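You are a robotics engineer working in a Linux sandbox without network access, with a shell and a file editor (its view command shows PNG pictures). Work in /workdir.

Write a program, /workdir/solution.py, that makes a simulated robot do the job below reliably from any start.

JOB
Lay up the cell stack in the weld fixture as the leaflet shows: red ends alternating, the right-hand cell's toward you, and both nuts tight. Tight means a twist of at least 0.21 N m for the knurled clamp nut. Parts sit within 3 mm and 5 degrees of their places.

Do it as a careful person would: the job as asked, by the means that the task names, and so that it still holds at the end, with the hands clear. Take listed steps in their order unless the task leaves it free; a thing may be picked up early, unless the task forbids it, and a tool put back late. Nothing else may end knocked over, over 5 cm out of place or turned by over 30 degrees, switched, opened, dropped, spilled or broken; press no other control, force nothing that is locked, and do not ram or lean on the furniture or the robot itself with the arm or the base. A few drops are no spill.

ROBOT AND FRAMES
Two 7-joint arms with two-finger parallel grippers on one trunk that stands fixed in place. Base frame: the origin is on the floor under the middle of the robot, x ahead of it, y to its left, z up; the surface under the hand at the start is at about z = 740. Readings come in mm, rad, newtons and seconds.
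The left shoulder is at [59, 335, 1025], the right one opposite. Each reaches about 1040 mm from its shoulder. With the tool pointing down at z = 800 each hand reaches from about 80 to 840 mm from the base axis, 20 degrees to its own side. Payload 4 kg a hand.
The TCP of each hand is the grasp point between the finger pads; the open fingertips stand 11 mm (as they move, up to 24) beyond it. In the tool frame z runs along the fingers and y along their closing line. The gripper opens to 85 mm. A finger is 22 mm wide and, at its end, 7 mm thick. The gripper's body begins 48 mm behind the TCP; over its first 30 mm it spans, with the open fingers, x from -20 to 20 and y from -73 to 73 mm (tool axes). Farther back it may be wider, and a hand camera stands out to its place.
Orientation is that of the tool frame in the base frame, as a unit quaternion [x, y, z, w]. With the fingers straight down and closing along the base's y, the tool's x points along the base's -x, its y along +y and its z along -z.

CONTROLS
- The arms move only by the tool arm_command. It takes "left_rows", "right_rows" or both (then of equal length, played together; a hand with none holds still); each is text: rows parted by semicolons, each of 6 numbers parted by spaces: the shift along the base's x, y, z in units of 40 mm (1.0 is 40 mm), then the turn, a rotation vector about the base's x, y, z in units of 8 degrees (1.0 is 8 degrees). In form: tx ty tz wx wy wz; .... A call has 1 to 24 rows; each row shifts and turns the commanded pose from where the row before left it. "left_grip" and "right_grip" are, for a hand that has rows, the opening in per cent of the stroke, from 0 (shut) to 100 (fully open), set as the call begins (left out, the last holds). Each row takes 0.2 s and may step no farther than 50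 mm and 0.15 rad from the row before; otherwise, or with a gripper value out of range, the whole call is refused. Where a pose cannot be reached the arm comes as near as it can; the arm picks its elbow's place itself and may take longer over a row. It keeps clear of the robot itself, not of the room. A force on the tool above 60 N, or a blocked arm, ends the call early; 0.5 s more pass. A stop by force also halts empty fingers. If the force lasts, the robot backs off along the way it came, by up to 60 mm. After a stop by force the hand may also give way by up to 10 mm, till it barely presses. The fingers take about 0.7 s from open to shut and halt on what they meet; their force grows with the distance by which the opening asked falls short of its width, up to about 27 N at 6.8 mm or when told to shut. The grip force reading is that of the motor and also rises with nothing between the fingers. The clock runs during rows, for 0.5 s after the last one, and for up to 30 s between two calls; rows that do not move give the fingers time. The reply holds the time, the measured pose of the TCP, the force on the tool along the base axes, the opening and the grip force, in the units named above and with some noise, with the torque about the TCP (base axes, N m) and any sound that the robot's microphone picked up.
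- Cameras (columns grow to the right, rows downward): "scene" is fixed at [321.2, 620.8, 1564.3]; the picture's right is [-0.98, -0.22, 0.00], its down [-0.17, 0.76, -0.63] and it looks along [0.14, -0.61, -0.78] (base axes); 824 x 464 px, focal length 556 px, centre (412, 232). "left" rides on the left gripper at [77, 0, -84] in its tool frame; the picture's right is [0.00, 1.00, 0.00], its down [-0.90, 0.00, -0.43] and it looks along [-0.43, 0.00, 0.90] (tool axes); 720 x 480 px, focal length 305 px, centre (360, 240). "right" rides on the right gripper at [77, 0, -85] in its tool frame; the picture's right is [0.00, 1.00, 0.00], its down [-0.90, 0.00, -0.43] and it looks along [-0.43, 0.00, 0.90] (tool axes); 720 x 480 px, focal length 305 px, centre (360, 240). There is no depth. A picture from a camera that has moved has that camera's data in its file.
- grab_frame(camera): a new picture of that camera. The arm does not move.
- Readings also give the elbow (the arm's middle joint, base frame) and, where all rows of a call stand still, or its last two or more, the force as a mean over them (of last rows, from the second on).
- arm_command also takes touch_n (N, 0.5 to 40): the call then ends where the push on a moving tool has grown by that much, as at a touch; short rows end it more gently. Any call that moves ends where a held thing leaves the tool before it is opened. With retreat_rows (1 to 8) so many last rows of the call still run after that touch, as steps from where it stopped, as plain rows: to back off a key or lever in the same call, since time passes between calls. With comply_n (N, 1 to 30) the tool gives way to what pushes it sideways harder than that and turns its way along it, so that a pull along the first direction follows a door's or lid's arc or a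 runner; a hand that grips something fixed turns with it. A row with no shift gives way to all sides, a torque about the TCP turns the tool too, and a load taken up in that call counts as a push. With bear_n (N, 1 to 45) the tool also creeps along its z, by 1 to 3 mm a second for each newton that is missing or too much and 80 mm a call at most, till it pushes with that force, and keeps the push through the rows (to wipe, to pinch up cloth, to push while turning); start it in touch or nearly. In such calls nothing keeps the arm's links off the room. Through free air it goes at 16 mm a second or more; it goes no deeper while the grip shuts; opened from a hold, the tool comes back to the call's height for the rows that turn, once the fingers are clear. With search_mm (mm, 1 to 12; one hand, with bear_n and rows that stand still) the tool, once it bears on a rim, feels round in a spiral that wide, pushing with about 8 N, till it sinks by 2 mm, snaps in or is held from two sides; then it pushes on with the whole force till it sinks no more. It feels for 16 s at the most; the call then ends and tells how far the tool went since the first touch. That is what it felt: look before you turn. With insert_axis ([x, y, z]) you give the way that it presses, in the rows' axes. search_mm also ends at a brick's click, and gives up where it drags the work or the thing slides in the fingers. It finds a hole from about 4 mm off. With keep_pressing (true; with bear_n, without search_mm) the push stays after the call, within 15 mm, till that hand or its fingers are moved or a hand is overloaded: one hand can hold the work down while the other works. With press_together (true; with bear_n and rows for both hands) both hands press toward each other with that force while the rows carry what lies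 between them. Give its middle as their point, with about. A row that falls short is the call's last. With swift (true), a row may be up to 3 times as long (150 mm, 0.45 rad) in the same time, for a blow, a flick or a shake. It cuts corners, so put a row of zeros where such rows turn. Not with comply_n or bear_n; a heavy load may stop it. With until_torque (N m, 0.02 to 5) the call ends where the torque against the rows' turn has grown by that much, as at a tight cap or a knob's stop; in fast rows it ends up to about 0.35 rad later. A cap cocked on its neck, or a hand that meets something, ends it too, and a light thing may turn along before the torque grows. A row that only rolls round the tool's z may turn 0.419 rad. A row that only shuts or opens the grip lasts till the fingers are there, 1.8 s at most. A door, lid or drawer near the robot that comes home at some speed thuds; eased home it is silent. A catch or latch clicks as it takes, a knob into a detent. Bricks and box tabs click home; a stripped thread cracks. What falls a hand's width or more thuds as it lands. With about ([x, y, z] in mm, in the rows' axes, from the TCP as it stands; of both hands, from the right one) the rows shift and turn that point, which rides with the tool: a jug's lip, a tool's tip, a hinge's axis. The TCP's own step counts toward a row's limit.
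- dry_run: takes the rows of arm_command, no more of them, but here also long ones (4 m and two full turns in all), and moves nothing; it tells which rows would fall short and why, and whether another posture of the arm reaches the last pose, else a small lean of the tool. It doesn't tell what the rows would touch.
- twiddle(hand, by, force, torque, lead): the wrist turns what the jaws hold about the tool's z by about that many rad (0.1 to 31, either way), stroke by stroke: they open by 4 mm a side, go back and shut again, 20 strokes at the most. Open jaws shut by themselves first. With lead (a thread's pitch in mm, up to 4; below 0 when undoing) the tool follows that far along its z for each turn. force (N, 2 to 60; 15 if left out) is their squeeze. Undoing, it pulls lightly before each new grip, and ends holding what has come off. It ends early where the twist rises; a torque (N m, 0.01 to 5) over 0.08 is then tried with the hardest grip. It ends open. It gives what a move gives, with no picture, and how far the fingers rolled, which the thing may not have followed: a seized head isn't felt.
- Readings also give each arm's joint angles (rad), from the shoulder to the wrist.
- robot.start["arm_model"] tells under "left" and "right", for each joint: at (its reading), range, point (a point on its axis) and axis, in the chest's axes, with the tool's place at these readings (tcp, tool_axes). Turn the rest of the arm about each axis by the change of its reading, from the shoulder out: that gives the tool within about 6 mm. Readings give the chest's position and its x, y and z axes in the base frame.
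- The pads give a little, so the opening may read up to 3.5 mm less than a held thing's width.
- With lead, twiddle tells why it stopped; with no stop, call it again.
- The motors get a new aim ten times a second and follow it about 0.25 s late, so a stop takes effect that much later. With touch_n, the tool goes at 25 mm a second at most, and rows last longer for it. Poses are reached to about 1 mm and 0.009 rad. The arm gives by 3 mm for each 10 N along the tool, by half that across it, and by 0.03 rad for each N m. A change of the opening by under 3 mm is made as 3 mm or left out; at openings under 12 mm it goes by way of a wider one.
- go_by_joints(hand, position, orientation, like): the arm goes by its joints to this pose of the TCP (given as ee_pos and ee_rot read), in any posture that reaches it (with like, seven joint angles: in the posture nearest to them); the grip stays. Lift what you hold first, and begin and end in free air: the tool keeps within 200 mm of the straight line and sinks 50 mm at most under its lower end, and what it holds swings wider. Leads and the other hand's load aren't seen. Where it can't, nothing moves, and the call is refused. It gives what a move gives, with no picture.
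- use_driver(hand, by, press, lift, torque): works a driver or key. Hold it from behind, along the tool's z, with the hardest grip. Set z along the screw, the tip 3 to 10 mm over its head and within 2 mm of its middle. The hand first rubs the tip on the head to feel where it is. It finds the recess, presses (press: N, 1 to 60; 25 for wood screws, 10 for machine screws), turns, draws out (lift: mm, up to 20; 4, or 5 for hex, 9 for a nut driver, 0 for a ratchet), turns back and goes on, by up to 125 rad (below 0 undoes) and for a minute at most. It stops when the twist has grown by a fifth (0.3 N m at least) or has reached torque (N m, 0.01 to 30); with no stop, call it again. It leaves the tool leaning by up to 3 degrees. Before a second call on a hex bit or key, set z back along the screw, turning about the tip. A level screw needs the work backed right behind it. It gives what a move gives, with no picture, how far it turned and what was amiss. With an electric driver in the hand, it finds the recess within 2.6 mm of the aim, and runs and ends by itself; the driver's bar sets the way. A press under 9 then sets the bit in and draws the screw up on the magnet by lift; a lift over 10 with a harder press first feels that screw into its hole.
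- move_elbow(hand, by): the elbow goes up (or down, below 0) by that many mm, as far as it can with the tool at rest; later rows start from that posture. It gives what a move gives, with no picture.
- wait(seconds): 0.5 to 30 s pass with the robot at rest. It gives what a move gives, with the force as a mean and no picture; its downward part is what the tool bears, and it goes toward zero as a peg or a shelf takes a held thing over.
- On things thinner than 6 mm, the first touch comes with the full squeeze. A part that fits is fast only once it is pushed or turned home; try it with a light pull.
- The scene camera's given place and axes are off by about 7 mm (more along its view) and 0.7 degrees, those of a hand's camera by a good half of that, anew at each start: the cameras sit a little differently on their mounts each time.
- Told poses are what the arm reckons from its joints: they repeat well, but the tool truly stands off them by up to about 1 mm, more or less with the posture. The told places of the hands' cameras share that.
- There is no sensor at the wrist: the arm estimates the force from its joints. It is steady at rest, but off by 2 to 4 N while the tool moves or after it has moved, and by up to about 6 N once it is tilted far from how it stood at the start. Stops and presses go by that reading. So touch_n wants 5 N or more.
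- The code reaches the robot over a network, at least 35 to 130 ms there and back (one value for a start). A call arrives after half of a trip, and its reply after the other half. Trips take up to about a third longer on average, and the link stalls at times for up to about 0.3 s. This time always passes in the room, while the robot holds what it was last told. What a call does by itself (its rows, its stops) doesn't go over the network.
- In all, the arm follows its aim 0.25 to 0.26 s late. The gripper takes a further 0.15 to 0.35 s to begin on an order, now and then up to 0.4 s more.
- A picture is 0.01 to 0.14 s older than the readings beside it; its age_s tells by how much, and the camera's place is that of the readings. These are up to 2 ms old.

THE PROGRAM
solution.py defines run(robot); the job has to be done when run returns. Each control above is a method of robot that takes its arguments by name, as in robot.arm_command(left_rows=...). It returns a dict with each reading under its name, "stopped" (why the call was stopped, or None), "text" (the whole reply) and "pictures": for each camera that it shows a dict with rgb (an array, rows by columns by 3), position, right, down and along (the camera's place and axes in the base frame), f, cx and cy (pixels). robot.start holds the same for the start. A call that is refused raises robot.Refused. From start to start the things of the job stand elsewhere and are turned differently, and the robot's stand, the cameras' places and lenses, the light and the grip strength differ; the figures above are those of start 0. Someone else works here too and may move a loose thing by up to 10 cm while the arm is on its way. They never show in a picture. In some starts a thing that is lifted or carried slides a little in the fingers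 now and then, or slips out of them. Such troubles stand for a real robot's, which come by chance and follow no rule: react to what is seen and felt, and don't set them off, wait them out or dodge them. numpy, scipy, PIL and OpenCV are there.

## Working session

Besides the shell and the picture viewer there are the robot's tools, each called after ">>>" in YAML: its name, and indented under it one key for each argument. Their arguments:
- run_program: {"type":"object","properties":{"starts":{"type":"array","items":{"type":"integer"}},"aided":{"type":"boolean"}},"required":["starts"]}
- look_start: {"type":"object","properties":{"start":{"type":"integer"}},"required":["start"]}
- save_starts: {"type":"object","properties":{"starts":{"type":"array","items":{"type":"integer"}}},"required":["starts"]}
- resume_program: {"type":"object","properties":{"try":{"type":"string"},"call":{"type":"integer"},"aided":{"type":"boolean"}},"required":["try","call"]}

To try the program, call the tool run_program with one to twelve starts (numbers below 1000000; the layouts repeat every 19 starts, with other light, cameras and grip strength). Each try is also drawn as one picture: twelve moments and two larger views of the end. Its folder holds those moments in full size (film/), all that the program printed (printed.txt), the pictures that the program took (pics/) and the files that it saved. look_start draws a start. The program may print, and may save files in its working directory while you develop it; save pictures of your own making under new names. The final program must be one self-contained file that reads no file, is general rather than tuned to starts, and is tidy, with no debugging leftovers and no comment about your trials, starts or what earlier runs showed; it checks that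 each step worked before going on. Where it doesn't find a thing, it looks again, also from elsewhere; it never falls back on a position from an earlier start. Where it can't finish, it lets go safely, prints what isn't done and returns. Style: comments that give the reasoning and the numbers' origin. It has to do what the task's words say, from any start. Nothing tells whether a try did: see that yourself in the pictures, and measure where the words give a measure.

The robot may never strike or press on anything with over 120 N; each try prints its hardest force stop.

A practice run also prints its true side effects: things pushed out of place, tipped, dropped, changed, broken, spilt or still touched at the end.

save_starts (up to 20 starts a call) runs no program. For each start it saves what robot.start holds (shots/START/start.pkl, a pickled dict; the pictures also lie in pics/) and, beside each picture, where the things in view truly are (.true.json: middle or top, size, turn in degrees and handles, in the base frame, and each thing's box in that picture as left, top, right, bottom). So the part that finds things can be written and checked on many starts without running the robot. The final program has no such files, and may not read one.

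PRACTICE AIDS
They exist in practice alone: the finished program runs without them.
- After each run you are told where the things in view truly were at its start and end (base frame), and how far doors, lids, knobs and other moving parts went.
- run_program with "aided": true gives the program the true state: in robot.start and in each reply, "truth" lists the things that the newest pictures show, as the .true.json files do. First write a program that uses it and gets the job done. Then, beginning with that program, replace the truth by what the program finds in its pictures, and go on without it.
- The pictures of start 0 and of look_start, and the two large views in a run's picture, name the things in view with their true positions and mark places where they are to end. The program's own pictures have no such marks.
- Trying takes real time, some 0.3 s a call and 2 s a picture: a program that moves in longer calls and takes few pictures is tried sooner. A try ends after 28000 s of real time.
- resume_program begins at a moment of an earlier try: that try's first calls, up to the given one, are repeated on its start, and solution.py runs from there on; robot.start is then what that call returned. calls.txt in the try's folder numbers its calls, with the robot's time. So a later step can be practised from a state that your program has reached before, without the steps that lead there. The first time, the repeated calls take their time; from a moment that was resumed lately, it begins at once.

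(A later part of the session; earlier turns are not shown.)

```bash
cd /workdir/dev; sed -n 275,318p p80*.py; cat p60*.py
```

```text
        self.withdraw(giver)
        return taking

    def withdraw(self, hand):
        hand.move(hand.aim @ pose((0, 0, -100)), 15.0)
        self.park(hand)

    # ------------------------------------------------------------ setting down

    def gauge(self, move, view):
        """Measures how the thing sits in the fingers."""
        hand, thing = move.hand, move.thing
        T = held_pose(view, thing.kind, thing.pose, move.grasp.frame)
        log('  in hand', show(inv(thing.pose @ move.grasp.frame) @ T @ move.grasp.frame), 'w', hand.width)  # dbg
        note('gauge', move, view, out=T)  # dbg
        thing.pose, hand.hold = T, inv(T) @ view.tool

    def witness(self, move):
        """Has the other hand look at a held sheet or cell from the side. Its own camera sees it
        end on, and can hardly tell how far along it is held."""
        hand, other, thing = move.hand, self.other(move.hand), move.thing
        hand.travel(hand.aloft(move.goal @ hand.hold))
        hand.picture()
        with contextlib.suppress(Trouble):
            other.travel(other.overlooking(thing.middle, 140, 270 * other.sign, 48), OPEN)
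        view = other.picture()
        self.park(other)
        T = side_pose(view, thing.kind, thing.pose, move.grasp.frame, [(make_fingers(hand.width), hand.tool)])
        log('  witness', show(inv(thing.pose @ move.grasp.frame) @ T @ move.grasp.frame), 'TRUTH', true_near(view.truth, thing.kind, T))  # dbg
        note('witness', move, view, out=T)  # dbg
        hand.hold = move.grasp.squared(inv(T) @ hand.tool)

    def sight(self, move):
        """Takes a picture, and from it measures both the thing and its goal, so that the
        camera's and the arm's errors drop out. The busbars go by the carrier's windows."""
        view = move.hand.picture()
        # Close over the comb, a sheet's foot can't be told from the slot behind it.
        if move.thing.kind not in SHEETS:
            self.gauge(move, view)
        anchor = self.bench.of(CARRIER)[0] if move.thing.kind in BUSBARS else self.fixture
        T, (edges,) = settle([view], anchor.kind, anchor.pose, (1, 1, 1, 0.1, 0.1, 0.2), 2, self.bench.others(anchor),
                             pose(carry(anchor.pose, (0, 0, 60 * (anchor.kind is FIXTURE)))))
        seen = T @ inv(self.fixture.pose @ pose((0, 0, CARRIER_Z * (anchor.kind is CARRIER)))) @ move.goal
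        log('  anchor', round(edges, 2), show(inv(move.goal) @ seen), 'miss', show(inv(seen) @ move.thing.pose))  # dbg


# ---------------------------------------------------------------- what is where

def settle(views, kind, T, spread, reach, others=(), about=None):
    """Fits a thing's pose to the edges that lie within so many mm of it in some pictures. spread
    tells how far it may shift and turn in the frame `about` (its top, unless given). Gives the
    pose and, for each picture, the share of its visible edges that are met."""
    about = T @ pose((0, 0, kind.height)) if about is None else about
    rest = inv(about) @ T
    pixels = max(3.0, reach * views[-1].f / norm(about[:3, 3] - views[-1].camera[:3, 3]))
    reaches = np.geomspace(pixels, 2, 2 + int(math.log2(pixels / 1.5)))
    x, met = fit(lambda x: [(view, kind, about @ nudge(x) @ rest, others) for view in views], spread, reaches)
    return about @ nudge(x) @ rest, np.array([m.sum() / (len(m) + 5) for m in met])


def calibrate(views, T):
    """From pictures of the fixture at about T, taken from three sides with the fingers open:
    the errors of camera and fingers, the fixture's pose, and how well the edges are met."""
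    pads, unmasked = make_open_pads(), copy.copy(views[0])
    unmasked.open = np.ones_like(unmasked.open)

    def scene(x, with_pads):
        for view in (*views, unmasked):
            view.correct(np.r_[x[:9], 0, 0, 0])
        return ([(view, FIXTURE, T @ nudge(x[9:]), ()) for view in views]
                + [(unmasked, pads, unmasked.tool, ())] * with_pads)

    # The fingers are so near that they only come within reach of the fit in its second part.
    spread = (4, 4, 6, 0.5, 0.5, 0.5, 0.7, 0.7, 0.7, 6, 6, 1, 0.1, 0.1, 3)
    x, _ = fit(lambda x: scene(x, False), spread, (14, 8, 4))
    x, met = fit(lambda x: scene(x, True), spread, (6, 3, 2), x)
    return x[:9], T @ nudge(x[9:]), min(m.sum() / (len(m) + 5) for m in met)


def loose_spread(kind):
    """Tall things may lean in or on a rack; low ones lie flat."""
    if kind.height > 50:
        return 5, 5, 4, 2.5, 1.5, 5
    return 4, 4, 1.5, 0.3, 0.3, 15 if kind.period else 1e-3


def known_spread(kind):
    """Once a thing has been measured from several sides, a single picture may move it along the
    bench but hardly up, nor pitch it."""
    return np.array(loose_spread(kind)) * (1, 1, 0.12, 1, 0.2, 1)


def best_fit(views, kind, starts, others, spread=loose_spread):
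    """The best of the fits of a loose thing from some starting poses, and its score."""
    fits = [settle(views, kind, T, spread(kind), 6, others) for T in starts]
    return max(((T, met.mean()) for T, met in fits), key=lambda one: one[1])


def turned_over(kind, T, axis):
    """The pose after half a turn about one of the thing's axes, through the middle of its bulk."""
    middle = pose(solids([(kind, np.eye(4))])[0][0])
    return T @ middle @ nudge([0, 0, 0, *180 * axis]) @ inv(middle)


def edge_match(view, kind, T, others=()):
    """The share of a thing's edges that are met, with a short edge counting like a long one."""
    edges = Edges(view, kind, T, 2, others)
    return edges.met(view, T) @ edges.weights / (edges.weights.sum() + 1)


def edges_met(views, kind, T, others):
    """The share of a thing's edge points that are met, over several pictures."""
    met = np.concatenate([Edges(view, kind, T, 2, others).met(view, T) for view in views])
    return met.sum() / (len(met) + 10)


def held_pose(view, kind, T, frame):
    """The pose of a thing between the fingers, which was at T unless it has slid. The pads leave
    it free to shift and to pitch in the x-z plane of `frame`, and a round thing to turn."""
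    turn = 3 if kind in LUGS else 0.3
    about = T @ frame
    kept = settle([view], kind, T, (0.7, 0.3, 0.7, 0.2, 0.4, turn), 1.2, (), about)[0]
    fits = [(edge_match(view, kind, kept) + 0.08, kept)]

    def slide(z, pitch, spread, reach, per_mm):
        start = about @ pose((0, 0, z), pitch=pitch)
        slid = settle([view], kind, start @ inv(frame), spread, reach, (), start)[0]
        change = inv(about) @ slid @ frame
        cost = per_mm * (norm(change[:3, 3]) + 2 * norm(turn_of(change)))
        fits.append((edge_match(view, kind, slid) - cost - (change[2, 3] > 0.5), slid))

    for z in (-2, -5, -8):
        slide(z, 0, (0.7, 0.3, 3, 0.2, 1, turn), 3, 0.005)
    # A right fit meets half of the edges or more. If none does, the thing has swung far.
    if max(score for score, _ in fits) < 0.35:
        for z, pitch in itertools.product((-2, -9, -16), range(-28, 29, 7)):
            slide(z, pitch, (3, 0.3, 4, 0.2, 4, turn), 5, 0.002)
    log('  held', ['%.2f' % s for s, _ in fits], show(inv(about) @ max(fits[1:], key=lambda one: one[0])[1] @ frame))  # dbg
    return max(fits, key=lambda one: one[0])[1]


def side_pose(view, kind, T, frame, fingers):
    """The same from a picture of the thing's side, in which it is found however far it has slid."""
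    fits = []
    for x, z, pitch in sorted(itertools.product((0, -12, 12), (0, -10, 10), range(-30, 31, 10)), key=norm):
        start = T @ frame @ pose((x, 0, z), pitch=pitch)
        slid, (edges,) = settle([view], kind, start @ inv(frame), (6, 1, 6, 0.3, 6, 0.3), 8, fingers, start)
        fits.append((edges, slid))
        if edges > 0.5:
            break
    log('  side', ' '.join('%.2f' % s for s, _ in fits))  # dbg
    edges, slid = max(fits, key=lambda one: one[0])
    return slid if edges > 0.3 else T


def sightings(view, kind, others):
    """Things of a kind in one picture, as (score, pose). True ones score 0.55 to 0.8 where they
    are seen well, look-alikes up to 0.4."""
    # Between two turns that are tried, the farthest patch moves by about 6 mm.
    radius = max(np.abs(points[:, :2]).max() for _, points in kind.patches)
    yaws = np.linspace(0, kind.period, max(1, math.ceil(kind.period * radius / 340)), endpoint=False)
    foot = BENCH_Z + RACK_FLOOR * {SEPARATOR: 1, PLATE: 1, CELL: 0.6}.get(kind, 0)      # a cell may be out of its rack
    found = []
    for _, T in guesses(view, kind, foot, yaws, kind.count + 2):
        # A lug's foot is nearly square, so colours can't tell its turn.
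        turns = (0, 45, 90, 135) if kind in (RED_LUG, BLACK_LUG) else (0,)
        T, edges = best_fit([view], kind, [T @ pose(yaw=turn) for turn in turns], others)
        found.append((edges * colour_at(view, kind, T), T))
    return found


class Thing:
    def __init__(self, kind, T, loose=True):
        self.kind, self.pose, self.loose = kind, T, loose
        self.views = []         # the pictures in which it was last measured closely

    @property
    def fallen(self):
        """Whether it is loose, and neither stands on the mat nor in or on the edge of a rack."""
        return self.loose and bool(tilt_of(self.pose) > 8 or self.pose[2, 3] > BENCH_Z + RACK_FLOOR + 5)

    @property
    def middle(self):
        return carry(self.pose, (0, 0, self.kind.height / 2))

    @property
    def top(self):
        return carry(self.pose, (0, 0, self.kind.height))

    @property
    def marks(self):
        """The points at which its colours are judged."""
        return carry(self.pose, np.concatenate([points for _, points in self.kind.patches]))


class Bench:
    """All that is known to stand on the bench, and where its mat has been seen bare."""

    GRID = np.stack(np.meshgrid(np.arange(150, 1050, 4.0), np.arange(-700, 700, 4.0), [BENCH_Z], indexing='ij'), -1)

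    def __init__(self):
        self.things = []
        self.lost = collections.defaultdict(list)       # for each kind, where some were missed
        self.snags = []         # tool poses at which moves began that failed
        self.bare = np.zeros(self.GRID.shape[:2], bool)

    def of(self, kind):
        return [thing for thing in self.things if thing.kind is kind]

    def loose(self, kind):
        return [thing for thing in self.of(kind) if thing.loose]

    def forget(self, thing):
        self.things.remove(thing)
        self.lost[thing.kind].append(np.r_[thing.middle[:2], BENCH_Z])

    def stir(self, thing):
        """When a thing is moved, the pictures of it and of what has fallen against it are out of date."""
        for other in self.things:
            if other is thing or other.fallen and gap(solids([(thing.kind, thing.pose)]), solids([(other.kind, other.pose)])) < 4:
                other.views = []

    def others(self, but=None):
        return [(thing.kind, thing.pose) for thing in self.things if thing is not but]

    def firm(self, kind):
        """The things that will not have given way when one of this kind fell on them."""
        return [(thing.kind, thing.pose) for thing in self.things
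                if thing.kind is not LEAFLET and not (thing.loose and thing.kind in SMALL and kind not in SMALL)]

    def snags_at(self, tool):
        """How often the fingers failed there along the same line; with the same turn and lean it counts double."""
        return sum(1 + (norm(turn_of(inv(snag) @ tool)) < 15) for snag in self.snags
                   if norm(snag[:3, 3] - tool[:3, 3]) < 15 and abs(snag[:3, 1] @ tool[:3, 1]) > 0.8)

    def is_ours(self, points):
        """Which points are on this station's part of the bench; the next one's things are left alone."""
        return (np.abs(carry(inv(self.of(FIXTURE)[0].pose), points)[..., :2] - (25, 30)) < (300, 580)).all(-1)

    def is_bare(self, points):
        """Which of these points lie over mat that has been seen."""
        index = np.round((points[..., :2] - self.GRID[0, 0, 0, :2]) / 4).astype(int)
        index = np.clip(index, 0, np.array(self.bare.shape) - 1)
        return self.bare[index[..., 0], index[..., 1]]

    def add_rack(self, rack, views):
        """Tries a rack wherever two or more things would stand in its slots."""
        starts = [pose((*thing.pose[:2, 3], BENCH_Z), yaw_of(thing.pose)) @ pose((0, -y, 0))
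                  for y, _, kind in rack.slots for thing in self.of(kind)]
        fits = []
        for n, T in enumerate(starts):
            if sum(norm(other[:3, 3] - T[:3, 3]) < 8 for other in starts[n:]) == 2:
                fits.append(settle(views, rack, T, (3, 2, 1e-3, 1e-3, 1e-3, 1), 4, self.others()))
        log('  rack', [(round(e.sum(), 1), show(inv(self.things[0].pose) @ T)) for T, e in fits])  # dbg
        if fits:
            self.things.append(Thing(rack, max(fits, key=lambda one: one[1].sum())[0], loose=False))

    def find_leaflet(self):
        """The leaflet stands where its foot best fills the gap in the mat behind the fixture."""
        def points(xs, ys):
            return np.array(list(itertools.product(xs, ys, [0])), float)

        places = carry(self.of(FIXTURE)[0].pose, points(range(120, 340, 4), range(-150, 150, 8)))
        inside = points((6, 40), range(-205, 206, 10))
        outside = np.r_[points([-4], range(-205, 206, 10)), points(range(5, 60, 5), (-222, 222))]
        fits = []
        for yaw in np.arange(-20, 20.1, 1.5):
            shares = [self.is_bare(places[:, None] + carry(pose(yaw=yaw), some)).mean(1) for some in (outside, inside)]
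            score = shares[0] - shares[1]
            fits.append((score.max(), yaw, score.argmax()))
        _, yaw, best = max(fits)
        self.things = [thing for thing in self.things if thing.kind is not LEAFLET]
        self.things.append(Thing(LEAFLET, pose(places[best], yaw), loose=False))

    def uncovered(self, view, thing):
        """Which of a thing's marks are not behind other things."""
        return ~np.any([shape.hides(carry(inv(T), view.camera[:3, 3]), carry(inv(T), thing.marks), 1.0)
                        for shape, T in self.others(thing)], 0)

    def judges(self, view, thing):
        """Whether a picture would have to show a thing well, if it is still there."""
        return view.looks_down_on(thing.top, 40) and (view.shows(thing.marks, 5) & self.uncovered(view, thing)).mean() > 0.9

    def refit(self, views, thing, spread=loose_spread):
        """A tall thing's foot is easily taken for an edge of its rack, so upright is tried too."""
        upright = pose(thing.top - thing.kind.height * Z, yaw_of(thing.pose))
        starts = [thing.pose, upright] if tilt_of(thing.pose) > 1 else [thing.pose]
        return best_fit(views, thing.kind, starts, self.others(thing), spread)

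    def check(self, views, thing, close=False):
        """Measures a thing that is within a few mm of where it was, or else forgets it. Unless the
        look is a close one, it has to be plainly gone for that: one that a fallen thing half hides
        still meets a third of its edges, an empty spot up to a fifth."""
        gone = bool(views)
        for view in views:
            T, edges = self.refit([view], thing, known_spread)
            score = edges * colour_at(view, thing.kind, T, alone=True)
            if score > 0.3 or edges > 0.6:
                if close or norm(thing.top - carry(T, (0, 0, thing.kind.height))) > 3:
                    thing.pose = T
                return
            gone &= score < 0.12 and edges < 0.3
        if close or gone:
            log('  FORGET', thing.kind.name, show(thing.pose), round(score, 2), round(edges, 2), close)  # dbg
            self.forget(thing)

    def seated(self, thing, seat, proud):
        """Measures a thing that should be at its seat, but may stand up to so many mm proud of it.
        The job allows 3 mm and 5 degrees; a nut has to be down to within its last turn. Only the
        top is in sight, so that is what counts."""
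        kind, views = thing.kind, thing.views
        spread = (2, 1.5, 3, 1, 1.5, 3 if kind.period else 1e-3) if kind is not NUT else (0.5, 0.5, 3, 0.3, 0.3, 1e-3)
        fits = [settle(views, kind, shifted(seat, z * Z), spread, 3, self.others(thing))
                for z in np.arange(0, min(proud, 30) + 1, 4)]
        T, edges = max(fits, key=lambda one: one[1].mean())
        miss = inv(seat) @ T
        score = edges.mean() * max(colour_at(view, kind, T, alone=True) for view in views)
        log('  seated', edges, round(score, 2), show(miss), np.array([f[1].mean() for f in fits]))  # dbg
        thing.pose = T
        if score < 0.25:
            self.forget(thing)
            return False
        return norm(carry(miss, kind.height * Z)[:2]) < 2.5 and norm(turn_of(miss)) < 4.5 and miss[2, 3] < (1.2 if kind is NUT else 2.5)

    def missing(self):
        return [kind for kind in PARTS if len(self.of(kind)) < kind.count]

    def take_in(self, views):
        """Brings the record of the standing things up to date from new pictures."""
        for view in views:
            points = self.GRID[:, :, 0]
            self.bare |= ((view.read(view.colour('bench'), view.project(points)) > 127)
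                          & view.looks_down_on(points, 55))
        for thing in [thing for thing in self.things if thing.loose and not thing.fallen]:
            self.check([view for view in views if self.judges(view, thing)], thing)
        known = len(self.things)
        for kind in self.missing():
            found = [one for view in views for one in sightings(view, kind, self.others())]
            for score, T in sorted(found, key=lambda one: -one[0]):
                if score > 0.48 and len(self.of(kind)) < kind.count and self.has_room(kind, T):
                    self.things.append(Thing(kind, T))
        # One picture leaves depth and lean rather open; several from different sides don't.
        for thing in self.things[known:]:
            some = [view for view in views if view.shows(thing.top) and view.looks_down_on(thing.top, 55)] or views
            thing.pose = self.refit(some, thing)[0]
            edges = edges_met(some, thing.kind, thing.pose, self.others(thing))
            log('  new', thing.kind.name, show(thing.pose), round(edges, 2))  # dbg
            # A nut on its head passes for an upright one, but one that is upright fits a quarter worse turned over.
            over = best_fit(some, NUT, [turned_over(NUT, thing.pose, X)], self.others(thing))[0] if thing.kind is NUT else None
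            if edges < 0.35 or thing.fallen or over is not None and edges_met(some, NUT, over, self.others(thing)) > 0.92 * edges:
                self.forget(thing)

    def has_room(self, kind, T):
        """A new thing can't be elsewhere, nor inside a known one, nor a second sighting of one."""
        top = carry(T, (0, 0, kind.height))
        return (self.is_ours(top) and all(norm(thing.top - top) > 20 for thing in self.of(kind))
                and gap(solids([(kind, T)]), solids(self.firm(kind))) > -5)
```

```bash
cd /workdir/dev; ls ../runs | tail -8; grep -n "separator" ../runs/036_start58/log.txt | grep -v "new\|spot" | cut -c1-260 | head -50
```

```text
034_start48
035_start49
036_start54
036_start55
036_start56
036_start57
036_start58
036_start59
25:[38 101s] middle separator   right cost 1.5 place side [ 0  0 80  0  0  0] w 3 depth 22.0 lean 18 (541.05 -283.59 744.68 | -1.54 -0.05 0.11) -> (495.70 -63.91 754.00 | 0.00 0.00 0.04)
29:[47 115s] INJECT drop separator 1 7
30:[50 119s] TROUBLE the separator slipped out of the fingers
32:[60 141s] middle separator   right cost 2.1 place side [  0   0  80   0   0 180] w 3 depth 22.0 lean 18 (546.48 -283.95 744.87 | -1.79 -0.09 0.07) -> (495.70 -63.91 754.00 | 0.00 0.00 0.04)
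44:[89 187s] left separator   right cost 3.1 place side [  0   0  80   0   0 180] w 3 depth 22.0 lean 18 (540.86 -324.02 744.73 | 1.75 0.06 0.06) -> (495.68 -33.58 754.00 | 0.00 0.00 0.04)
56:[117 228s] right separator   right cost 3.0 place side [  0   0  80   0   0 180] w 3 depth 22.0 lean 18 (541.02 -364.13 744.85 | -1.72 -0.08 -0.03) -> (495.72 -94.24 754.00 | 0.00 0.00 0.04)
```

```bash
cd /workdir/dev; cut -c1-230 ../runs/036_start58/log.txt | sed -n 20,140p; ls ../runs/036_start58 ../runs/036_start58/film
```

```text
[36 67s]   new clamp nut (353.85 -173.81 740.37 | 0.00 -0.02 0.00) 0.71
[36 67s]   new red pole lug (282.62 213.16 740.34 | -0.00 0.05 130.23) 0.76
[36 67s]   new black pole lug (285.53 -3.59 741.03 | 0.03 0.01 -1.21) 0.69
[36 67s]   rack [(np.float64(2.5), '(45.52 -220.26 0.00 | 0.00 0.00 0.10)'), (np.float64(1.7), '(45.67 -300.29 0.00 | -0.00 0.00 -0.14)'), (np.float64(5.3), '(45.40 -260.23 0.00 | 0.00 0.00 0.02)')]
[36 67s]   rack [(np.float64(3.0), '(35.32 328.22 0.00 | 0.00 0.00 -0.09)'), (np.float64(5.9), '(35.20 270.25 0.00 | 0.00 0.00 -0.08)'), (np.float64(3.6), '(35.17 212.28 -0.00 | -0.00 0.00 -0.20)'), (np.float64(2.7), '(35.41 154.7
[38 101s] middle separator   right cost 1.5 place side [ 0  0 80  0  0  0] w 3 depth 22.0 lean 18 (541.05 -283.59 744.68 | -1.54 -0.05 0.11) -> (495.70 -63.91 754.00 | 0.00 0.00 0.04)
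[40 105s]   inspect True (-0.29 0.26 -0.03 | 0.16 -0.13 -0.10)
[43 109s]   hover [0.61 0.57] 1.0 (0.04 -0.53 0.18 | -0.18 -0.03 0.21) (540.80 -283.85 744.84 | -1.56 -0.20 0.22)
[46 114s]   gripped 2.9 19.5 [0.3 0.4 0.5] (0.20 -0.71 -0.61 | 0.13 -0.10 0.21)
[47 115s] INJECT drop separator 1 7
[50 119s] TROUBLE the separator slipped out of the fingers
[59 141s]   new separator (546.48 -283.95 744.87 | -1.79 -0.09 0.07) 0.7
[60 141s] middle separator   right cost 2.1 place side [  0   0  80   0   0 180] w 3 depth 22.0 lean 18 (546.48 -283.95 744.87 | -1.79 -0.09 0.07) -> (495.70 -63.91 754.00 | 0.00 0.00 0.04)
[63 155s]   inspect True (-0.08 0.32 0.02 | 0.03 0.19 0.03)
[66 159s]   hover [0.65 0.64] 1.0 (0.03 -0.30 0.10 | -0.03 0.12 -0.09) (546.43 -283.92 744.99 | -1.80 0.22 0.01)
[69 164s]   gripped 2.9 19.1 [-0.8  0.3  0.6] (0.11 0.42 -0.17 | -0.02 0.27 0.20)
[74 171s]   held ['0.57', '0.48', '0.42', '0.38'] (0.25 -0.03 -0.85 | -0.01 0.14 0.04)
[74 171s]   in hand (0.08 -0.04 0.02 | -0.01 0.05 0.06) w 2.9
[74 171s]   TRUTH gauge off [-0.51  0.92  0.97] tilt 1 mine 0.3
[76 172s]   anchor 0.63 (0.56 -0.22 0.27 | 0.06 -0.01 0.07) miss (-0.40 0.06 60.28 | -0.08 0.10 -0.17)
[78 174s]   anchor 0.63 (0.58 -0.06 0.17 | 0.07 -0.01 0.04) miss (-0.83 0.14 55.49 | -0.08 0.11 -0.15)
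[80 175s]   anchor 0.62 (0.79 -0.08 -0.09 | 0.08 -0.01 0.04) miss (0.28 0.15 53.52 | -0.08 0.09 0.36)
[81 179s]   fed False short 0 (0.57 0.37 -0.99 | 0.16 -0.05 -0.06) [-0.3  0.   3.3]
[88 187s]   seated [0.66 0.7 ] 0.68 (0.76 0.48 -0.25 | 0.02 -0.09 -0.05) [0.68 0.68 0.48 0.45 0.28 0.27 0.13 0.13]
[89 187s] left separator   right cost 3.1 place side [  0   0  80   0   0 180] w 3 depth 22.0 lean 18 (540.86 -324.02 744.73 | 1.75 0.06 0.06) -> (495.68 -33.58 754.00 | 0.00 0.00 0.04)
[91 196s]   inspect True (0.24 0.13 -0.03 | 0.08 0.04 -0.00)
[94 200s]   hover [0.7  0.64] 1.0 (-0.12 0.03 0.10 | 0.10 0.10 -0.00) (540.98 -323.86 744.81 | 1.93 0.20 0.06)
[97 205s]   gripped 2.9 19.2 [-1.2  0.1  0.2] (0.86 -0.06 0.01 | 0.05 0.26 0.00)
[102 212s]   held ['0.56', '0.48', '0.45', '0.38'] (0.08 -0.01 -1.34 | -0.01 0.25 0.02)
[102 212s]   in hand (-0.19 -0.03 -0.02 | -0.01 0.08 0.03) w 2.9
[102 212s]   TRUTH gauge off [-1.19  0.81  1.06] tilt 0 mine 0.2
[104 214s]   anchor 0.66 (0.67 -0.06 0.34 | 0.05 -0.03 0.05) miss (-0.04 0.24 59.95 | 0.21 0.00 -0.02)
[106 215s]   anchor 0.65 (0.46 -0.05 0.14 | 0.04 0.01 0.06) miss (-0.49 -0.14 56.34 | -0.33 0.01 0.00)
[108 216s]   anchor 0.64 (0.62 0.11 0.12 | 0.05 -0.01 0.05) miss (-0.38 -0.03 52.52 | -0.32 0.01 -0.00)
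[109 220s]   fed False short 0 (0.44 0.31 -1.27 | 0.09 0.13 0.05) [-1.  -0.4  3.9]
[116 228s]   seated [0.69 0.67] 0.68 (0.73 0.45 -1.01 | 0.10 0.10 0.09) [0.68 0.66 0.47 0.41 0.36 0.16 0.14 0.13]
[117 228s] right separator   right cost 3.0 place side [  0   0  80   0   0 180] w 3 depth 22.0 lean 18 (541.02 -364.13 744.85 | -1.72 -0.08 -0.03) -> (495.72 -94.24 754.00 | 0.00 0.00 0.04)
[119 236s]   inspect True (0.43 -0.05 0.02 | -0.01 0.01 0.11)
[122 240s]   hover [0.68 0.62] 1.0 (-0.03 0.13 0.09 | 0.07 0.05 0.02) (541.42 -364.05 744.96 | -1.65 -0.01 0.10)
[125 245s]   gripped 2.9 19.4 [-0.3  0.6  0.6] (0.84 -0.04 -0.39 | -0.04 0.27 0.19)
[130 253s]   held ['0.55', '0.47', '0.45', '0.36'] (0.05 -0.02 -1.68 | -0.03 -0.00 0.02)
[130 253s]   in hand (-0.23 -0.04 -0.08 | -0.02 -0.06 0.04) w 2.9
[130 253s]   TRUTH gauge off [-1.2   1.47  1.16] tilt 0 mine 0.1
[132 255s]   anchor 0.59 (0.58 -0.16 0.26 | 0.09 0.01 0.04) miss (-0.06 -0.10 60.19 | -0.01 -0.10 -0.28)
[134 256s]   anchor 0.59 (0.58 0.20 0.25 | 0.08 0.00 0.04) miss (-0.33 0.07 55.86 | 0.01 -0.06 0.22)
[135 260s]   fed False short 0 (-0.21 -0.06 -1.54 | -0.02 -0.07 0.19) [-2.  -0.2  5. ]
[142 268s]   seated [0.69 0.71] 0.7 (0.61 0.20 -0.53 | 0.04 -0.02 0.18) [0.7  0.68 0.58 0.37 0.31 0.17 0.17 0.17]
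[143 268s] left plate   right cost 4.4 place side [ 0  0 84  0  0  0] w 8 depth 11.5 lean 18 (541.12 -244.13 744.96 | -0.29 0.06 0.05) -> (495.66 -0.51 754.00 | 0.00 0.00 0.04)
[146 283s]   inspect True (0.58 0.75 -0.11 | 0.28 0.05 -0.28)
[149 286s]   hover [0.48 0.44] 1.0 (-0.53 -0.20 0.23 | 0.33 0.19 0.36) (541.17 -243.58 745.07 | 0.32 0.30 0.13)
[152 291s]   gripped 7.9 23.4 [-1.4  0.5  0.5] (-0.56 0.36 -0.53 | 0.25 -0.02 0.16)
[155 297s] INJECT drop pressure plate 0 5
[156 298s]    !! arm_command None ['heard: thud']
[157 300s] TROUBLE the pressure plate slipped out of the fingers
[166 322s]   sighting pressure plate [530.83  -0.3  740.  ] 0.35 (537.80 -29.61 787.39 | 38.71 24.01 -179.47) TRUTH (array([ 0.7 , -1.37,  0.85]), 45, -108.0)
[167 322s] left plate RESCUE  right cost 2.4 place side [-32   0  84   0   0 180] w 8 depth 18.0 lean 0 (537.80 -29.61 787.39 | 38.71 24.01 -179.47) -> (495.66 -0.51 754.00 | 0.00 0.00 -179.96)
[170 356s]   hover [0.59 0.5  0.64 0.51 0.38] 0.72 (0.04 -0.01 -0.06 | 0.03 0.02 0.01) (537.79 -29.65 787.33 | 38.75 24.03 -179.45)
[172 359s]   way False (-0.70 0.54 -0.57 | 0.30 -0.14 0.03) [-0.9  0.6  0.8]
[173 361s]   gripped 7.9 23.3 [-0.7  0.4  1.5] (-0.69 0.40 -0.75 | 0.30 -0.14 0.03)
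[175 364s]   TRUTH lifted off [ 1.67 -0.7  -0.5 ] tilt 45 mine 44.5
[183 384s]   side 0.55
[183 384s]   witness (0.07 -0.03 -2.35 | -0.09 0.20 0.00) TRUTH (array([ 1.5 , -0.65,  2.46]), 0, -90.0)
[183 384s]   TRUTH witness off [ 1.5  -0.66  2.46] tilt 0 mine 0.2
[187 388s]   held ['0.23', '0.09', '0.10', '0.16', '0.11', '0.17', '0.13', '0.25', '0.11', '0.12', '0.10', '0.04', '0.05', '0.13', '0.13', '0.19', '0.13', '0.21', '0.09', '0.09', '0.08', '0.06', '0.13', '0.09', '0.18', '0.21', '0.
[187 388s]   in hand (0.18 0.27 -1.21 | 0.13 -6.72 -0.41) w 7.9
[187 388s]   TRUTH gauge off [-1.81 -2.03  7.66] tilt 0 mine 6.5
[189 389s]   anchor 0.62 (-0.27 0.09 -0.13 | -0.03 -0.01 0.01) miss (-0.18 -0.52 60.73 | -0.07 -0.12 -0.08)
[191 390s]   anchor 0.63 (-0.39 0.27 0.05 | -0.03 -0.01 0.00) miss (-0.01 -0.54 55.97 | -0.05 -0.07 -0.10)
[193 392s]   anchor 0.62 (-0.29 0.30 -0.09 | -0.05 -0.03 -0.01) miss (-0.15 1.04 53.52 | -0.03 0.12 0.42)
[195 393s]   anchor 0.62 (-0.31 -0.06 0.03 | -0.05 -0.01 -0.01) miss (0.47 -0.75 49.92 | -0.02 -0.03 -0.15)
[196 397s]   fed True short 0 (0.53 -0.43 7.60 | 0.06 -0.32 -0.08) [-0.3  0.3 -0.6]
[196 397s]   CAUGHT
[204 416s]   side 0.24 0.16 0.18 0.25 0.18 0.22 0.23 0.16 0.17 0.12 0.55
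[204 416s]   witness (2.46 -0.06 2.19 | -0.05 17.95 0.02) TRUTH (array([ 1.21, -1.09,  2.46]), 18, -90.0)
[204 416s]   TRUTH witness off [ 0.41 -1.09  2.71] tilt 18 mine 17.6
[208 420s]   held ['0.27', '0.12', '0.09', '0.14', '-0.06', '-0.03', '0.01', '0.17', '0.15', '0.08', '0.04', '-0.02', '0.04', '-0.09', '-0.03', '0.00', '0.07', '0.17', '0.07', '0.03', '0.07', '0.05', '-0.03', '-0.07', '-0.05', '0.
[208 420s]   in hand (-0.00 0.01 0.02 | -0.00 0.00 0.01) w 7.9
[208 420s]   TRUTH gauge off [ 0.15 -0.68  1.66] tilt 0 mine 0.1
[210 422s]   anchor 0.55 (-0.07 0.05 -0.04 | -0.02 0.00 -0.02) miss (0.13 -0.04 61.03 | 0.06 -0.03 0.20)
[212 424s]   anchor 0.56 (-0.15 0.18 0.04 | -0.01 -0.01 -0.01) miss (-0.02 0.23 55.41 | 0.09 0.03 -0.32)
[213 428s]   fed False short 0 (-0.60 -0.44 -1.57 | -0.24 0.20 -0.22) [-2.  -0.1  2.7]
[220 437s]   seated [0.46 0.48] 0.47 (1.87 -0.16 -0.24 | 0.22 -0.56 -0.32) [0.46 0.47 0.44 0.23 0.18 0.24 0.28 0.14]
[221 437s] right plate   right cost 5.0 place side [  0   0  84   0   0 180] w 8 depth 11.5 lean 18 (540.82 -403.89 744.13 | 0.18 0.41 -0.04) -> (495.74 -127.31 754.00 | 0.00 0.00 0.04)
[224 452s]   inspect True (0.13 -0.04 -0.03 | -0.13 0.02 0.09)
[227 456s]   hover [0.47 0.44] 1.0 (0.01 -0.02 0.15 | 0.07 0.02 -0.05) (540.97 -403.95 744.25 | 0.12 0.46 0.01)
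[230 460s]   gripped 7.9 23.5 [-0.9  1.1  1. ] (-0.69 0.43 -0.62 | 0.04 -0.07 0.25)
[235 468s]   held ['0.41', '0.35', '0.23', '0.19'] (0.24 -0.01 -0.03 | -0.00 0.26 0.06)
[235 468s]   in hand (0.12 -0.01 0.09 | -0.00 0.11 0.06) w 7.9
[235 468s]   TRUTH gauge off [-1.09  1.14  1.4 ] tilt 1 mine 0.3
[237 470s]   anchor 0.6 (0.66 0.05 0.03 | 0.06 0.03 0.03) miss (-0.15 0.37 59.32 | -0.03 0.08 -0.36)
[239 471s]   anchor 0.6 (0.62 -0.09 0.09 | 0.07 -0.01 0.04) miss (-0.24 0.05 56.24 | -0.07 0.10 0.15)
[240 475s]   fed False short 0 (-0.50 -0.18 -2.05 | -0.17 0.24 0.12) [0.1 0.4 0.9]
[247 483s]   seated [0.39 0.43] 0.41 (1.10 0.13 -0.37 | 0.38 -0.54 -0.00) [0.41 0.35 0.38 0.21 0.25 0.3  0.28 0.26]
[251 487s]   seated [0.44 0.41] 0.43 (0.94 0.13 -0.59 | -0.29 -0.52 0.40) [0.4  0.43 0.38 0.2  0.21 0.31 0.29 0.26]
[256 497s]   seated [0.48 0.47] 0.48 (0.71 -0.12 -1.64 | -0.15 -0.01 -0.15) [0.48 0.45 0.42 0.33 0.24 0.28 0.29 0.15]
[261 506s]   seated [0.7  0.71] 0.71 (0.36 0.20 -1.00 | 0.07 0.08 0.19) [0.71 0.69 0.51 0.39 0.28 0.16 0.15 0.17]
[265 511s]   seated [0.7 0.7] 0.7 (0.71 -0.28 -0.35 | 0.07 -0.05 -0.00) [0.7  0.69 0.66 0.32 0.28 0.14 0.17 0.17]
[269 515s]   seated [0.68 0.68] 0.68 (1.38 0.74 -0.39 | 0.05 -0.20 -0.01) [0.68 0.67 0.5  0.47 0.22 0.14 0.17 0.18]
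[271 524s] cell 3 from the right   left cost 2.5 place side [  0   0  91   0   0 180] w 26 depth 14.0 lean 12 (530.87 120.11 745.27 | 0.52 -0.09 0.14) -> (495.69 -48.75 754.00 | 0.00 0.00 -179.96)
[273 528s]   inspect True (0.28 -0.96 0.08 | -0.45 -0.06 -0.09)
[276 532s]   hover [0.62 0.46] 0.91 (-0.00 -0.17 -0.18 | -0.03 -0.05 0.13) (531.15 118.98 745.16 | 0.05 -0.20 0.18)
[279 536s]   gripped 26.5 24.2 [ 1.8 -0.6  3. ] (-0.13 0.16 -0.98 | 0.09 0.21 0.06)
[280 538s] INJECT drop cell 1 7
[283 543s] TROUBLE the cell slipped out of the fingers
[291 559s]   new cell (536.58 119.24 745.22 | 0.22 0.06 0.64) 0.66
[292 559s] cell 3 from the right   left cost 2.8 place side [ 0  0 91  0  0  0] w 26 depth 14.0 lean 12 (530.77 177.47 745.43 | 0.10 -0.04 0.10) -> (495.69 -48.75 754.00 | 0.00 0.00 -179.96)
[294 568s]   inspect True (0.39 -0.54 -0.21 | 0.03 0.19 0.05)
[297 571s]   hover [0.68 0.51] 0.84 (-0.05 0.09 -0.05 | 0.10 0.04 0.06) (531.11 177.02 745.16 | 0.22 0.19 0.21)
[300 576s]   gripped 26.5 23.9 [-1.1 -0.8  2.9] (-0.44 0.53 0.35 | 0.13 -0.01 0.06)
[306 588s]   held ['0.66', '0.58', '0.24', '0.27'] (-0.11 -0.06 -0.06 | 0.08 0.00 0.20)
[306 588s]   in hand (-0.12 -0.06 -0.05 | 0.08 0.00 0.19) w 26.5
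[306 588s]   TRUTH gauge off [-1.39  0.56  0.9 ] tilt 0 mine 0.2
[308 589s]   held ['0.68', '0.60', '0.22', '0.24'] (0.04 0.00 -0.05 | 0.03 0.02 0.08)
[308 589s]   in hand (0.03 0.01 -0.03 | 0.03 0.01 0.08) w 26.5
[308 589s]   TRUTH gauge off [-0.71  0.74  0.42] tilt 0 mine 0.2
[308 589s]   anchor 0.67 (-0.30 0.14 0.22 | -0.05 -0.00 0.09) miss (-0.21 -0.84 94.86 | -0.12 -0.09 0.45)
[310 591s]   held ['0.67', '0.58', '0.23', '0.24'] (-0.05 -0.03 0.04 | 0.06 -0.03 -0.07)
[310 591s]   in hand (-0.04 -0.03 0.04 | 0.06 -0.02 -0.07) w 26.5
[310 591s]   TRUTH gauge off [-1.06  0.46  0.8 ] tilt 0 mine 0.4
[310 591s]   anchor 0.69 (-0.11 0.39 0.13 | -0.04 0.01 0.09) miss (0.94 0.66 91.57 | 0.43 -0.12 -0.15)
[312 592s]   held ['0.68', '0.59', '0.23', '0.24'] (0.06 0.01 -0.06 | 0.02 0.02 0.07)
../runs/036_start58:
calls.txt
film
film.png
fits.pkl
log.txt
notes.pkl
pics
printed.txt
snaps.pkl
solution.py
tape.pkl

../runs/036_start58/film:
00_0s.png
01_41s.png
02_124s.png
03_179s.png
04_251s.png
05_419s.png
06_585s.png
07_899s.png
08_1068s.png
09_1276s.png
10_1673s.png
11_1890s.png
```

```bash
cd /workdir/dev; grep -v "  held\|anchor\|TRUTH gauge\|in hand" ../runs/036_start58/log.txt | awk -F'[][ ]' '$2>=312' | cut -c1-200 | head -90
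```

```text
[313 598s]   fed False short 4 (-0.05 0.35 2.99 | 0.04 -0.02 -0.10) [ 0.4 -0.9 -5.5]
[320 605s]   seated [0.64 0.62] 0.63 (0.40 -0.06 -0.66 | -0.03 0.08 0.14) [0.63 0.63 0.63 0.4  0.16 0.17 0.15 0.13]
[321 605s] cell 1 from the right   left cost 3.4 place side [  0   0  91   0   0 180] w 26 depth 14.0 lean 12 (530.80 235.33 745.40 | 0.05 0.04 0.11) -> (495.73 -109.41 754.00 | 0.00 0.00 -179.96)
[323 613s]   inspect True (0.24 -0.35 -0.14 | -0.04 -0.19 -0.08)
[326 616s]   hover [0.6  0.47] 0.88 (0.02 -0.07 0.05 | -0.05 -0.04 0.16) (531.07 234.91 745.32 | -0.05 -0.20 0.20)
[329 621s]   gripped 26.5 23.9 [0.1 0.1 3.4] (0.16 0.05 0.62 | -0.05 -0.13 -0.03)
[344 644s]   fed False short 8 (-0.59 -0.03 7.25 | -0.01 -0.03 0.06) [-0.7 -1.4 -4.2]
[351 651s]   seated [0.63 0.59] 0.61 (-1.35 -0.10 -1.06 | 0.02 0.25 0.40) [0.6  0.6  0.61 0.39 0.16 0.16 0.17 0.15]
[352 651s] cell 2 from the right   left cost 3.3 place side [ 0  0 91  0  0  0] w 26 depth 14.0 lean 12 (552.62 353.72 743.81 | -1.37 2.94 66.32) -> (495.71 -79.08 754.00 | 0.00 0.00 0.04)
[354 663s]   inspect True (-0.01 -0.30 -0.37 | 0.12 0.12 0.08)
[357 667s]   hover [0.62 0.49] 0.85 (-0.12 -0.06 -0.08 | 0.03 0.09 -0.00) (552.90 353.43 743.37 | -1.21 3.16 66.40)
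[360 671s]   gripped 26.5 23.3 [-1.4 -0.2  2.8] (0.10 -0.02 -0.20 | 0.41 0.30 0.00)
[370 688s]   fed False short 15 (0.42 -0.17 14.63 | -0.03 -0.06 0.08) [-1.1  0.4 -5. ]
[377 695s]   seated [0.66 0.64] 0.65 (0.95 -0.33 -0.56 | -0.17 0.02 0.53) [0.65 0.65 0.65 0.31 0.2  0.2  0.21 0.18]
[378 695s] cell 4 from the right   left cost 4.4 place side [ 0  0 91  0  0  0] w 26 depth 14.0 lean 12 (536.58 119.24 745.22 | 0.22 0.06 0.64) -> (495.67 -18.42 754.00 | 0.00 0.00 0.04)
[380 702s]   inspect True (0.14 -0.32 -0.25 | -0.08 0.13 0.01)
[383 706s]   hover [0.62 0.51] 0.82 (-0.09 -0.09 0.31 | -0.12 0.04 -0.10) (536.64 118.84 745.29 | 0.01 0.23 0.55)
[386 710s]   gripped 26.5 23.6 [ 0.4 -2.3  3.1] (-0.43 0.33 -0.92 | 0.08 0.18 0.08)
[400 726s]   fed True short 14 (0.34 -0.35 40.46 | -0.04 -0.11 0.14) [ 1.  -0.8 -7.1]
[400 726s]   CAUGHT
[408 746s]   side 0.63
[408 746s]   witness (-0.29 -0.03 0.43 | 0.34 -0.27 -0.04) TRUTH (array([ 1.44, -0.85,  0.41]), 1, -91.0)
[408 746s]   TRUTH witness off [ 1.45 -0.84  0.4 ] tilt 1 mine 0.5
[415 754s]   fed False short 14 (0.39 -1.22 14.14 | -0.32 -0.27 0.11) [-0.6 -0.6 -6. ]
[422 762s]   seated [0.7  0.67] 0.69 (-0.52 -0.49 -0.72 | -0.10 0.09 0.13) [0.68 0.68 0.68 0.4  0.19 0.19 0.16 0.15]
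[426 766s]   seated [0.66 0.65] 0.66 (-0.51 -0.14 -0.32 | 0.15 0.09 0.12) [0.65 0.65 0.66 0.4  0.21 0.18 0.17 0.16]
[430 771s]   seated [0.67 0.65] 0.66 (1.16 -0.45 -1.11 | -0.17 -0.08 0.46) [0.66 0.66 0.66 0.24 0.18 0.19 0.18 0.18]
[434 776s]   seated [0.64 0.65] 0.65 (-1.52 -0.71 -0.84 | -0.37 0.34 0.34) [0.64 0.64 0.64 0.26 0.24 0.19 0.17 0.17]
[439 786s]   seated [0.69 0.71] 0.7 (0.30 -0.17 -0.74 | -0.01 0.10 0.12) [0.7  0.7  0.69 0.23 0.19 0.18 0.21 0.18]
[441 796s] carrier   right cost 1.9 place side [  0   0  25   0   0 -90] w 22 depth 14.0 lean 0 (353.25 -331.62 739.91 | 0.06 0.06 -3.24) -> (495.70 -63.91 845.00 | 0.00 0.00 0.04)
[443 798s]   inspect True (-0.07 -0.26 -0.00 | -0.07 -0.01 0.01)
[446 802s]   hover [0.54 0.56] 0.74 (0.05 0.03 0.02 | -0.02 -0.00 0.01) (353.22 -331.85 739.93 | -0.03 0.05 -3.22)
[449 807s]   gripped 22.0 23.6 [0.1 0.9 0.5] (-0.34 0.52 -0.08 | -0.29 0.28 0.18)
[461 821s]   fed False short 0 (-0.26 -0.15 0.17 | -0.06 0.01 0.23) [-0.3  0.3  2.3]
[468 829s]   seated [0.64 0.67] 0.66 (-0.25 -0.05 0.05 | -0.01 0.05 0.29) [0.66 0.66 0.66 0.25 0.22 0.14]
[469 829s] left nut   right cost 1.9 place side [   0    0   16    0    0 -120] w 30 depth 11.5 lean 0 (314.50 -97.25 740.63 | 0.01 -0.00 -0.00) -> (495.63 32.09 865.00 | 0.00 0.00 0.04)
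[471 834s]   inspect True (-0.16 0.12 0.00 | -0.00 -0.00 0.00)
[474 837s]   hover [0.8  0.71] 1.0 (0.01 -0.03 -0.03 | 0.02 -0.00 -0.00) (314.35 -97.16 740.60 | 0.02 -0.00 -0.00)
[477 842s]   gripped 29.2 23.7 [-1.3  0.7  1.6] (-0.11 0.07 0.16 | -0.11 -0.08 0.25)
[480 848s] INJECT drop clamp nut 0 3
[482 850s] TROUBLE the clamp nut slipped out of the fingers
[491 869s]   sighting clamp nut [496.14  31.99 740.  ] 0.33 (496.04 31.93 882.44 | -179.95 0.17 -57.44) TRUTH (array([ 0.97, -0.96, -5.69]), 0, 160.0)
[492 869s] STAGE clamp nut RESCUE  right cost 7.3 lift side [  3   0   6 180   0   0] w 30 depth 7.5 lean 54 (496.04 31.93 882.44 | -179.95 0.17 -57.44) -> (275.70 -64.06 754.65 | 0.00 90.00 180.00)
[495 903s]   hover [0.46 0.43 0.46 0.38 0.42] 0.82 (-0.06 -0.03 0.44 | 0.19 -0.13 -0.00) (496.03 32.00 882.01 | -179.76 0.31 -57.44)
[497 906s]   way False (-0.33 -0.27 -0.09 | -0.11 0.07 0.10) [-1.2  2.2  0.1]
[498 908s]   gripped 29.5 24.0 [-1.5  1.4  1.1] (0.08 -0.50 0.18 | -0.02 0.02 0.06)
[500 912s]   TRUTH lifted off [ 2.06  0.65 -5.31] tilt 1 mine 179.4
[505 922s]   set down (0.89 -0.07 -0.23 | -0.25 -0.36 0.04) [-1.9  1.4  5.5]
[517 950s]   sighting clamp nut [267.95 -64.06 740.  ] 0.36 (261.02 -63.05 753.18 | -89.63 8.25 -89.20) TRUTH (array([ 1.23, -1.05,  1.77]), 90, -89.0)
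[519 970s] left nut   left cost 2.6 place side [ 0  0 16  0  0 30] w 30 depth 11.5 lean 0 (353.85 -173.81 740.37 | 0.00 -0.02 0.00) -> (495.63 32.09 865.00 | 0.00 0.00 90.04)
[521 976s]   inspect True (0.15 -0.63 -0.02 | 0.01 0.00 0.00)
[524 979s]   hover [0.69 0.62] 1.0 (-0.15 0.18 -0.01 | 0.05 -0.00 -0.00) (353.85 -174.25 740.34 | 0.06 -0.03 0.00)
[527 984s]   gripped 29.5 24.2 [-0.9 -1.2  3.3] (0.12 0.59 0.91 | 0.12 0.19 -0.13)
[537 996s]   fed True short 0 (-0.35 0.91 4.74 | 0.42 0.17 -0.24) [-0.7  1.5  5. ]
[537 996s]   CAUGHT
[547 1004s]   fed False short 0 (-1.00 -0.41 -2.63 | 0.16 0.47 0.19) [ 2.2 -2.4  2.4]
[548 1068s]   twiddle 0.3 15.533 None [496.31  31.71 884.34  -0.67   0.19 309.84]
[550 1141s]   twiddle 0.3 15.708 None [496.41  31.41 883.44  -0.62   0.29 309.84]
[552 1195s]    !! twiddle the twist at the wrist rose to the torque asked for []
[552 1195s]   twiddle 0.3 7.854 the twist at the wrist rose to the torque asked for [496.11  31.41 882.54   0.52  -0.62  95.51]
[554 1208s]    !! twiddle the twist at the wrist rose to the torque asked for []
[554 1208s]   twiddle 0.3 0.035 the twist at the wrist rose to the torque asked for [496.11  32.31 883.74   0.08  -0.08  93.56]
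[556 1218s]   twiddle 0.45 1.501 None [496.11  31.61 884.14  -0.09  -0.35   7.57]
[563 1228s]   seated [0.7  0.67] 0.68 (0.17 -0.13 0.07 | 0.01 0.01 0.00) [0.68 0.68 0.68 0.68]
[565 1262s] SHOVE clamp nut right 4.2 0 0 [268.77 -28.43 765.94  -0.     0.   -90.  ] [ 268.77 -235.43  765.94   -0.      0.    -90.  ]
[571 1284s]   shoved None [ 268.77 -235.43  765.94   -0.     -0.    -90.  ] [-0.6 -0.4  0.1]
[573 1288s] TROUBLE the clamp nut had to be pushed from where it lay
[576 1295s]   UNTWIST right [-124.9    10.49 -118.72  131.49   -2.12   53.92  -88.52] [ 265.87 -310.68  951.99   10.97   -0.81 -275.36] 
[578 1309s]   untwisted [-22.57  14.78  -1.89  82.91   0.52  82.51 110.41] [ 448.47 -479.58 1079.39    0.16    0.16  -90.32]
[585 1322s]   sighting clamp nut [ 268.34 -269.3   740.  ] 0.33 (267.59 -262.70 753.92 | -91.17 6.23 -76.62) TRUTH (array([ 0.87, -1.11,  0.23]), 90, 104.0)
[587 1344s] STAGE clamp nut RESCUE  left cost 19.5 place side [ 0  0 16  0  0 90] w 30 depth 11.5 lean 42 (267.59 -262.70 753.92 | -91.17 6.23 -76.62) -> (295.71 -84.04 740.00 | 0.00 0.00 -90.00)
[591 1353s]   hover [0.5  0.63 0.44 0.54 0.35] 0.26 (0.09 0.32 0.21 | 0.29 -0.21 -0.00) (267.80 -262.71 753.59 | -90.86 6.23 -76.41)
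[593 1357s]   way False (-0.10 0.03 0.45 | 0.11 0.04 -0.04) [ 1.9 -0.5  0.6]
[594 1358s]   gripped 29.2 24.5 [ 1.8 -0.4  0.5] (-0.14 -0.09 0.39 | 0.27 -0.05 -0.10)
[596 1362s]   TRUTH lifted off [-0.3  -0.92  0.39] tilt 90 mine 90.7
[602 1374s]   set down (0.31 -0.26 0.45 | 0.10 -0.10 0.21) [-2.6  0.1  3.9]
[607 1384s] right nut   right cost 1.9 place side [  0   0  16   0   0 -60] w 30 depth 11.5 lean 0 (295.71 -84.04 740.00 | 0.00 0.00 -90.00) -> (495.76 -159.91 865.00 | 0.00 0.00 -89.96)
[609 1388s]   inspect True (-0.47 0.49 -0.00 | 0.01 -0.00 -0.00)
[612 1392s]   hover [0.77 0.67] 1.0 (0.22 0.01 0.03 | 0.00 -0.00 -0.00) (296.21 -83.79 740.03 | 0.01 -0.00 -90.00)
[615 1397s]   gripped 29.2 23.3 [-0.7  0.  -0.3] (0.32 -0.04 -0.06 | -0.19 -0.18 -0.13)
[625 1409s]   fed False short 0 (0.20 -0.04 -3.02 | -0.23 -0.16 -0.48) [-1.4 -1.3  0. ]
[626 1473s]   twiddle 0.3 16.406 None [ 496.21 -159.83  886.12    0.45   -0.16  -10.44]
[628 1546s]   twiddle 0.3 15.708 None [ 496.41 -160.13  881.52    0.65   -0.4   -10.44]
[630 1588s]    !! twiddle the twist at the wrist rose to the torque asked for []
[630 1588s]   twiddle 0.3 4.154 the twist at the wrist rose to the torque asked for [ 496.71 -160.63  883.12   -0.23    0.25 -275.11]
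[632 1602s]    !! twiddle the twist at the wrist rose to the torque asked for []
[632 1602s]   twiddle 0.3 0.035 the twist at the wrist rose to the torque asked for [ 496.81 -159.83  884.12    0.22   -0.26 -280.87]
[634 1611s]   twiddle 0.45 1.501 None [ 496.91 -159.83  884.52   -0.01   -0.11   -6.77]
[642 1625s]   seated [0.74 0.72] 0.73 (-0.02 0.32 0.86 | -0.01 -0.01 0.00) [0.73 0.73 0.73 0.73]
[646 1629s]   seated [0.75 0.73] 0.74 (0.00 0.22 1.03 | -0.01 -0.01 0.00) [0.74 0.74 0.74 0.74]
```

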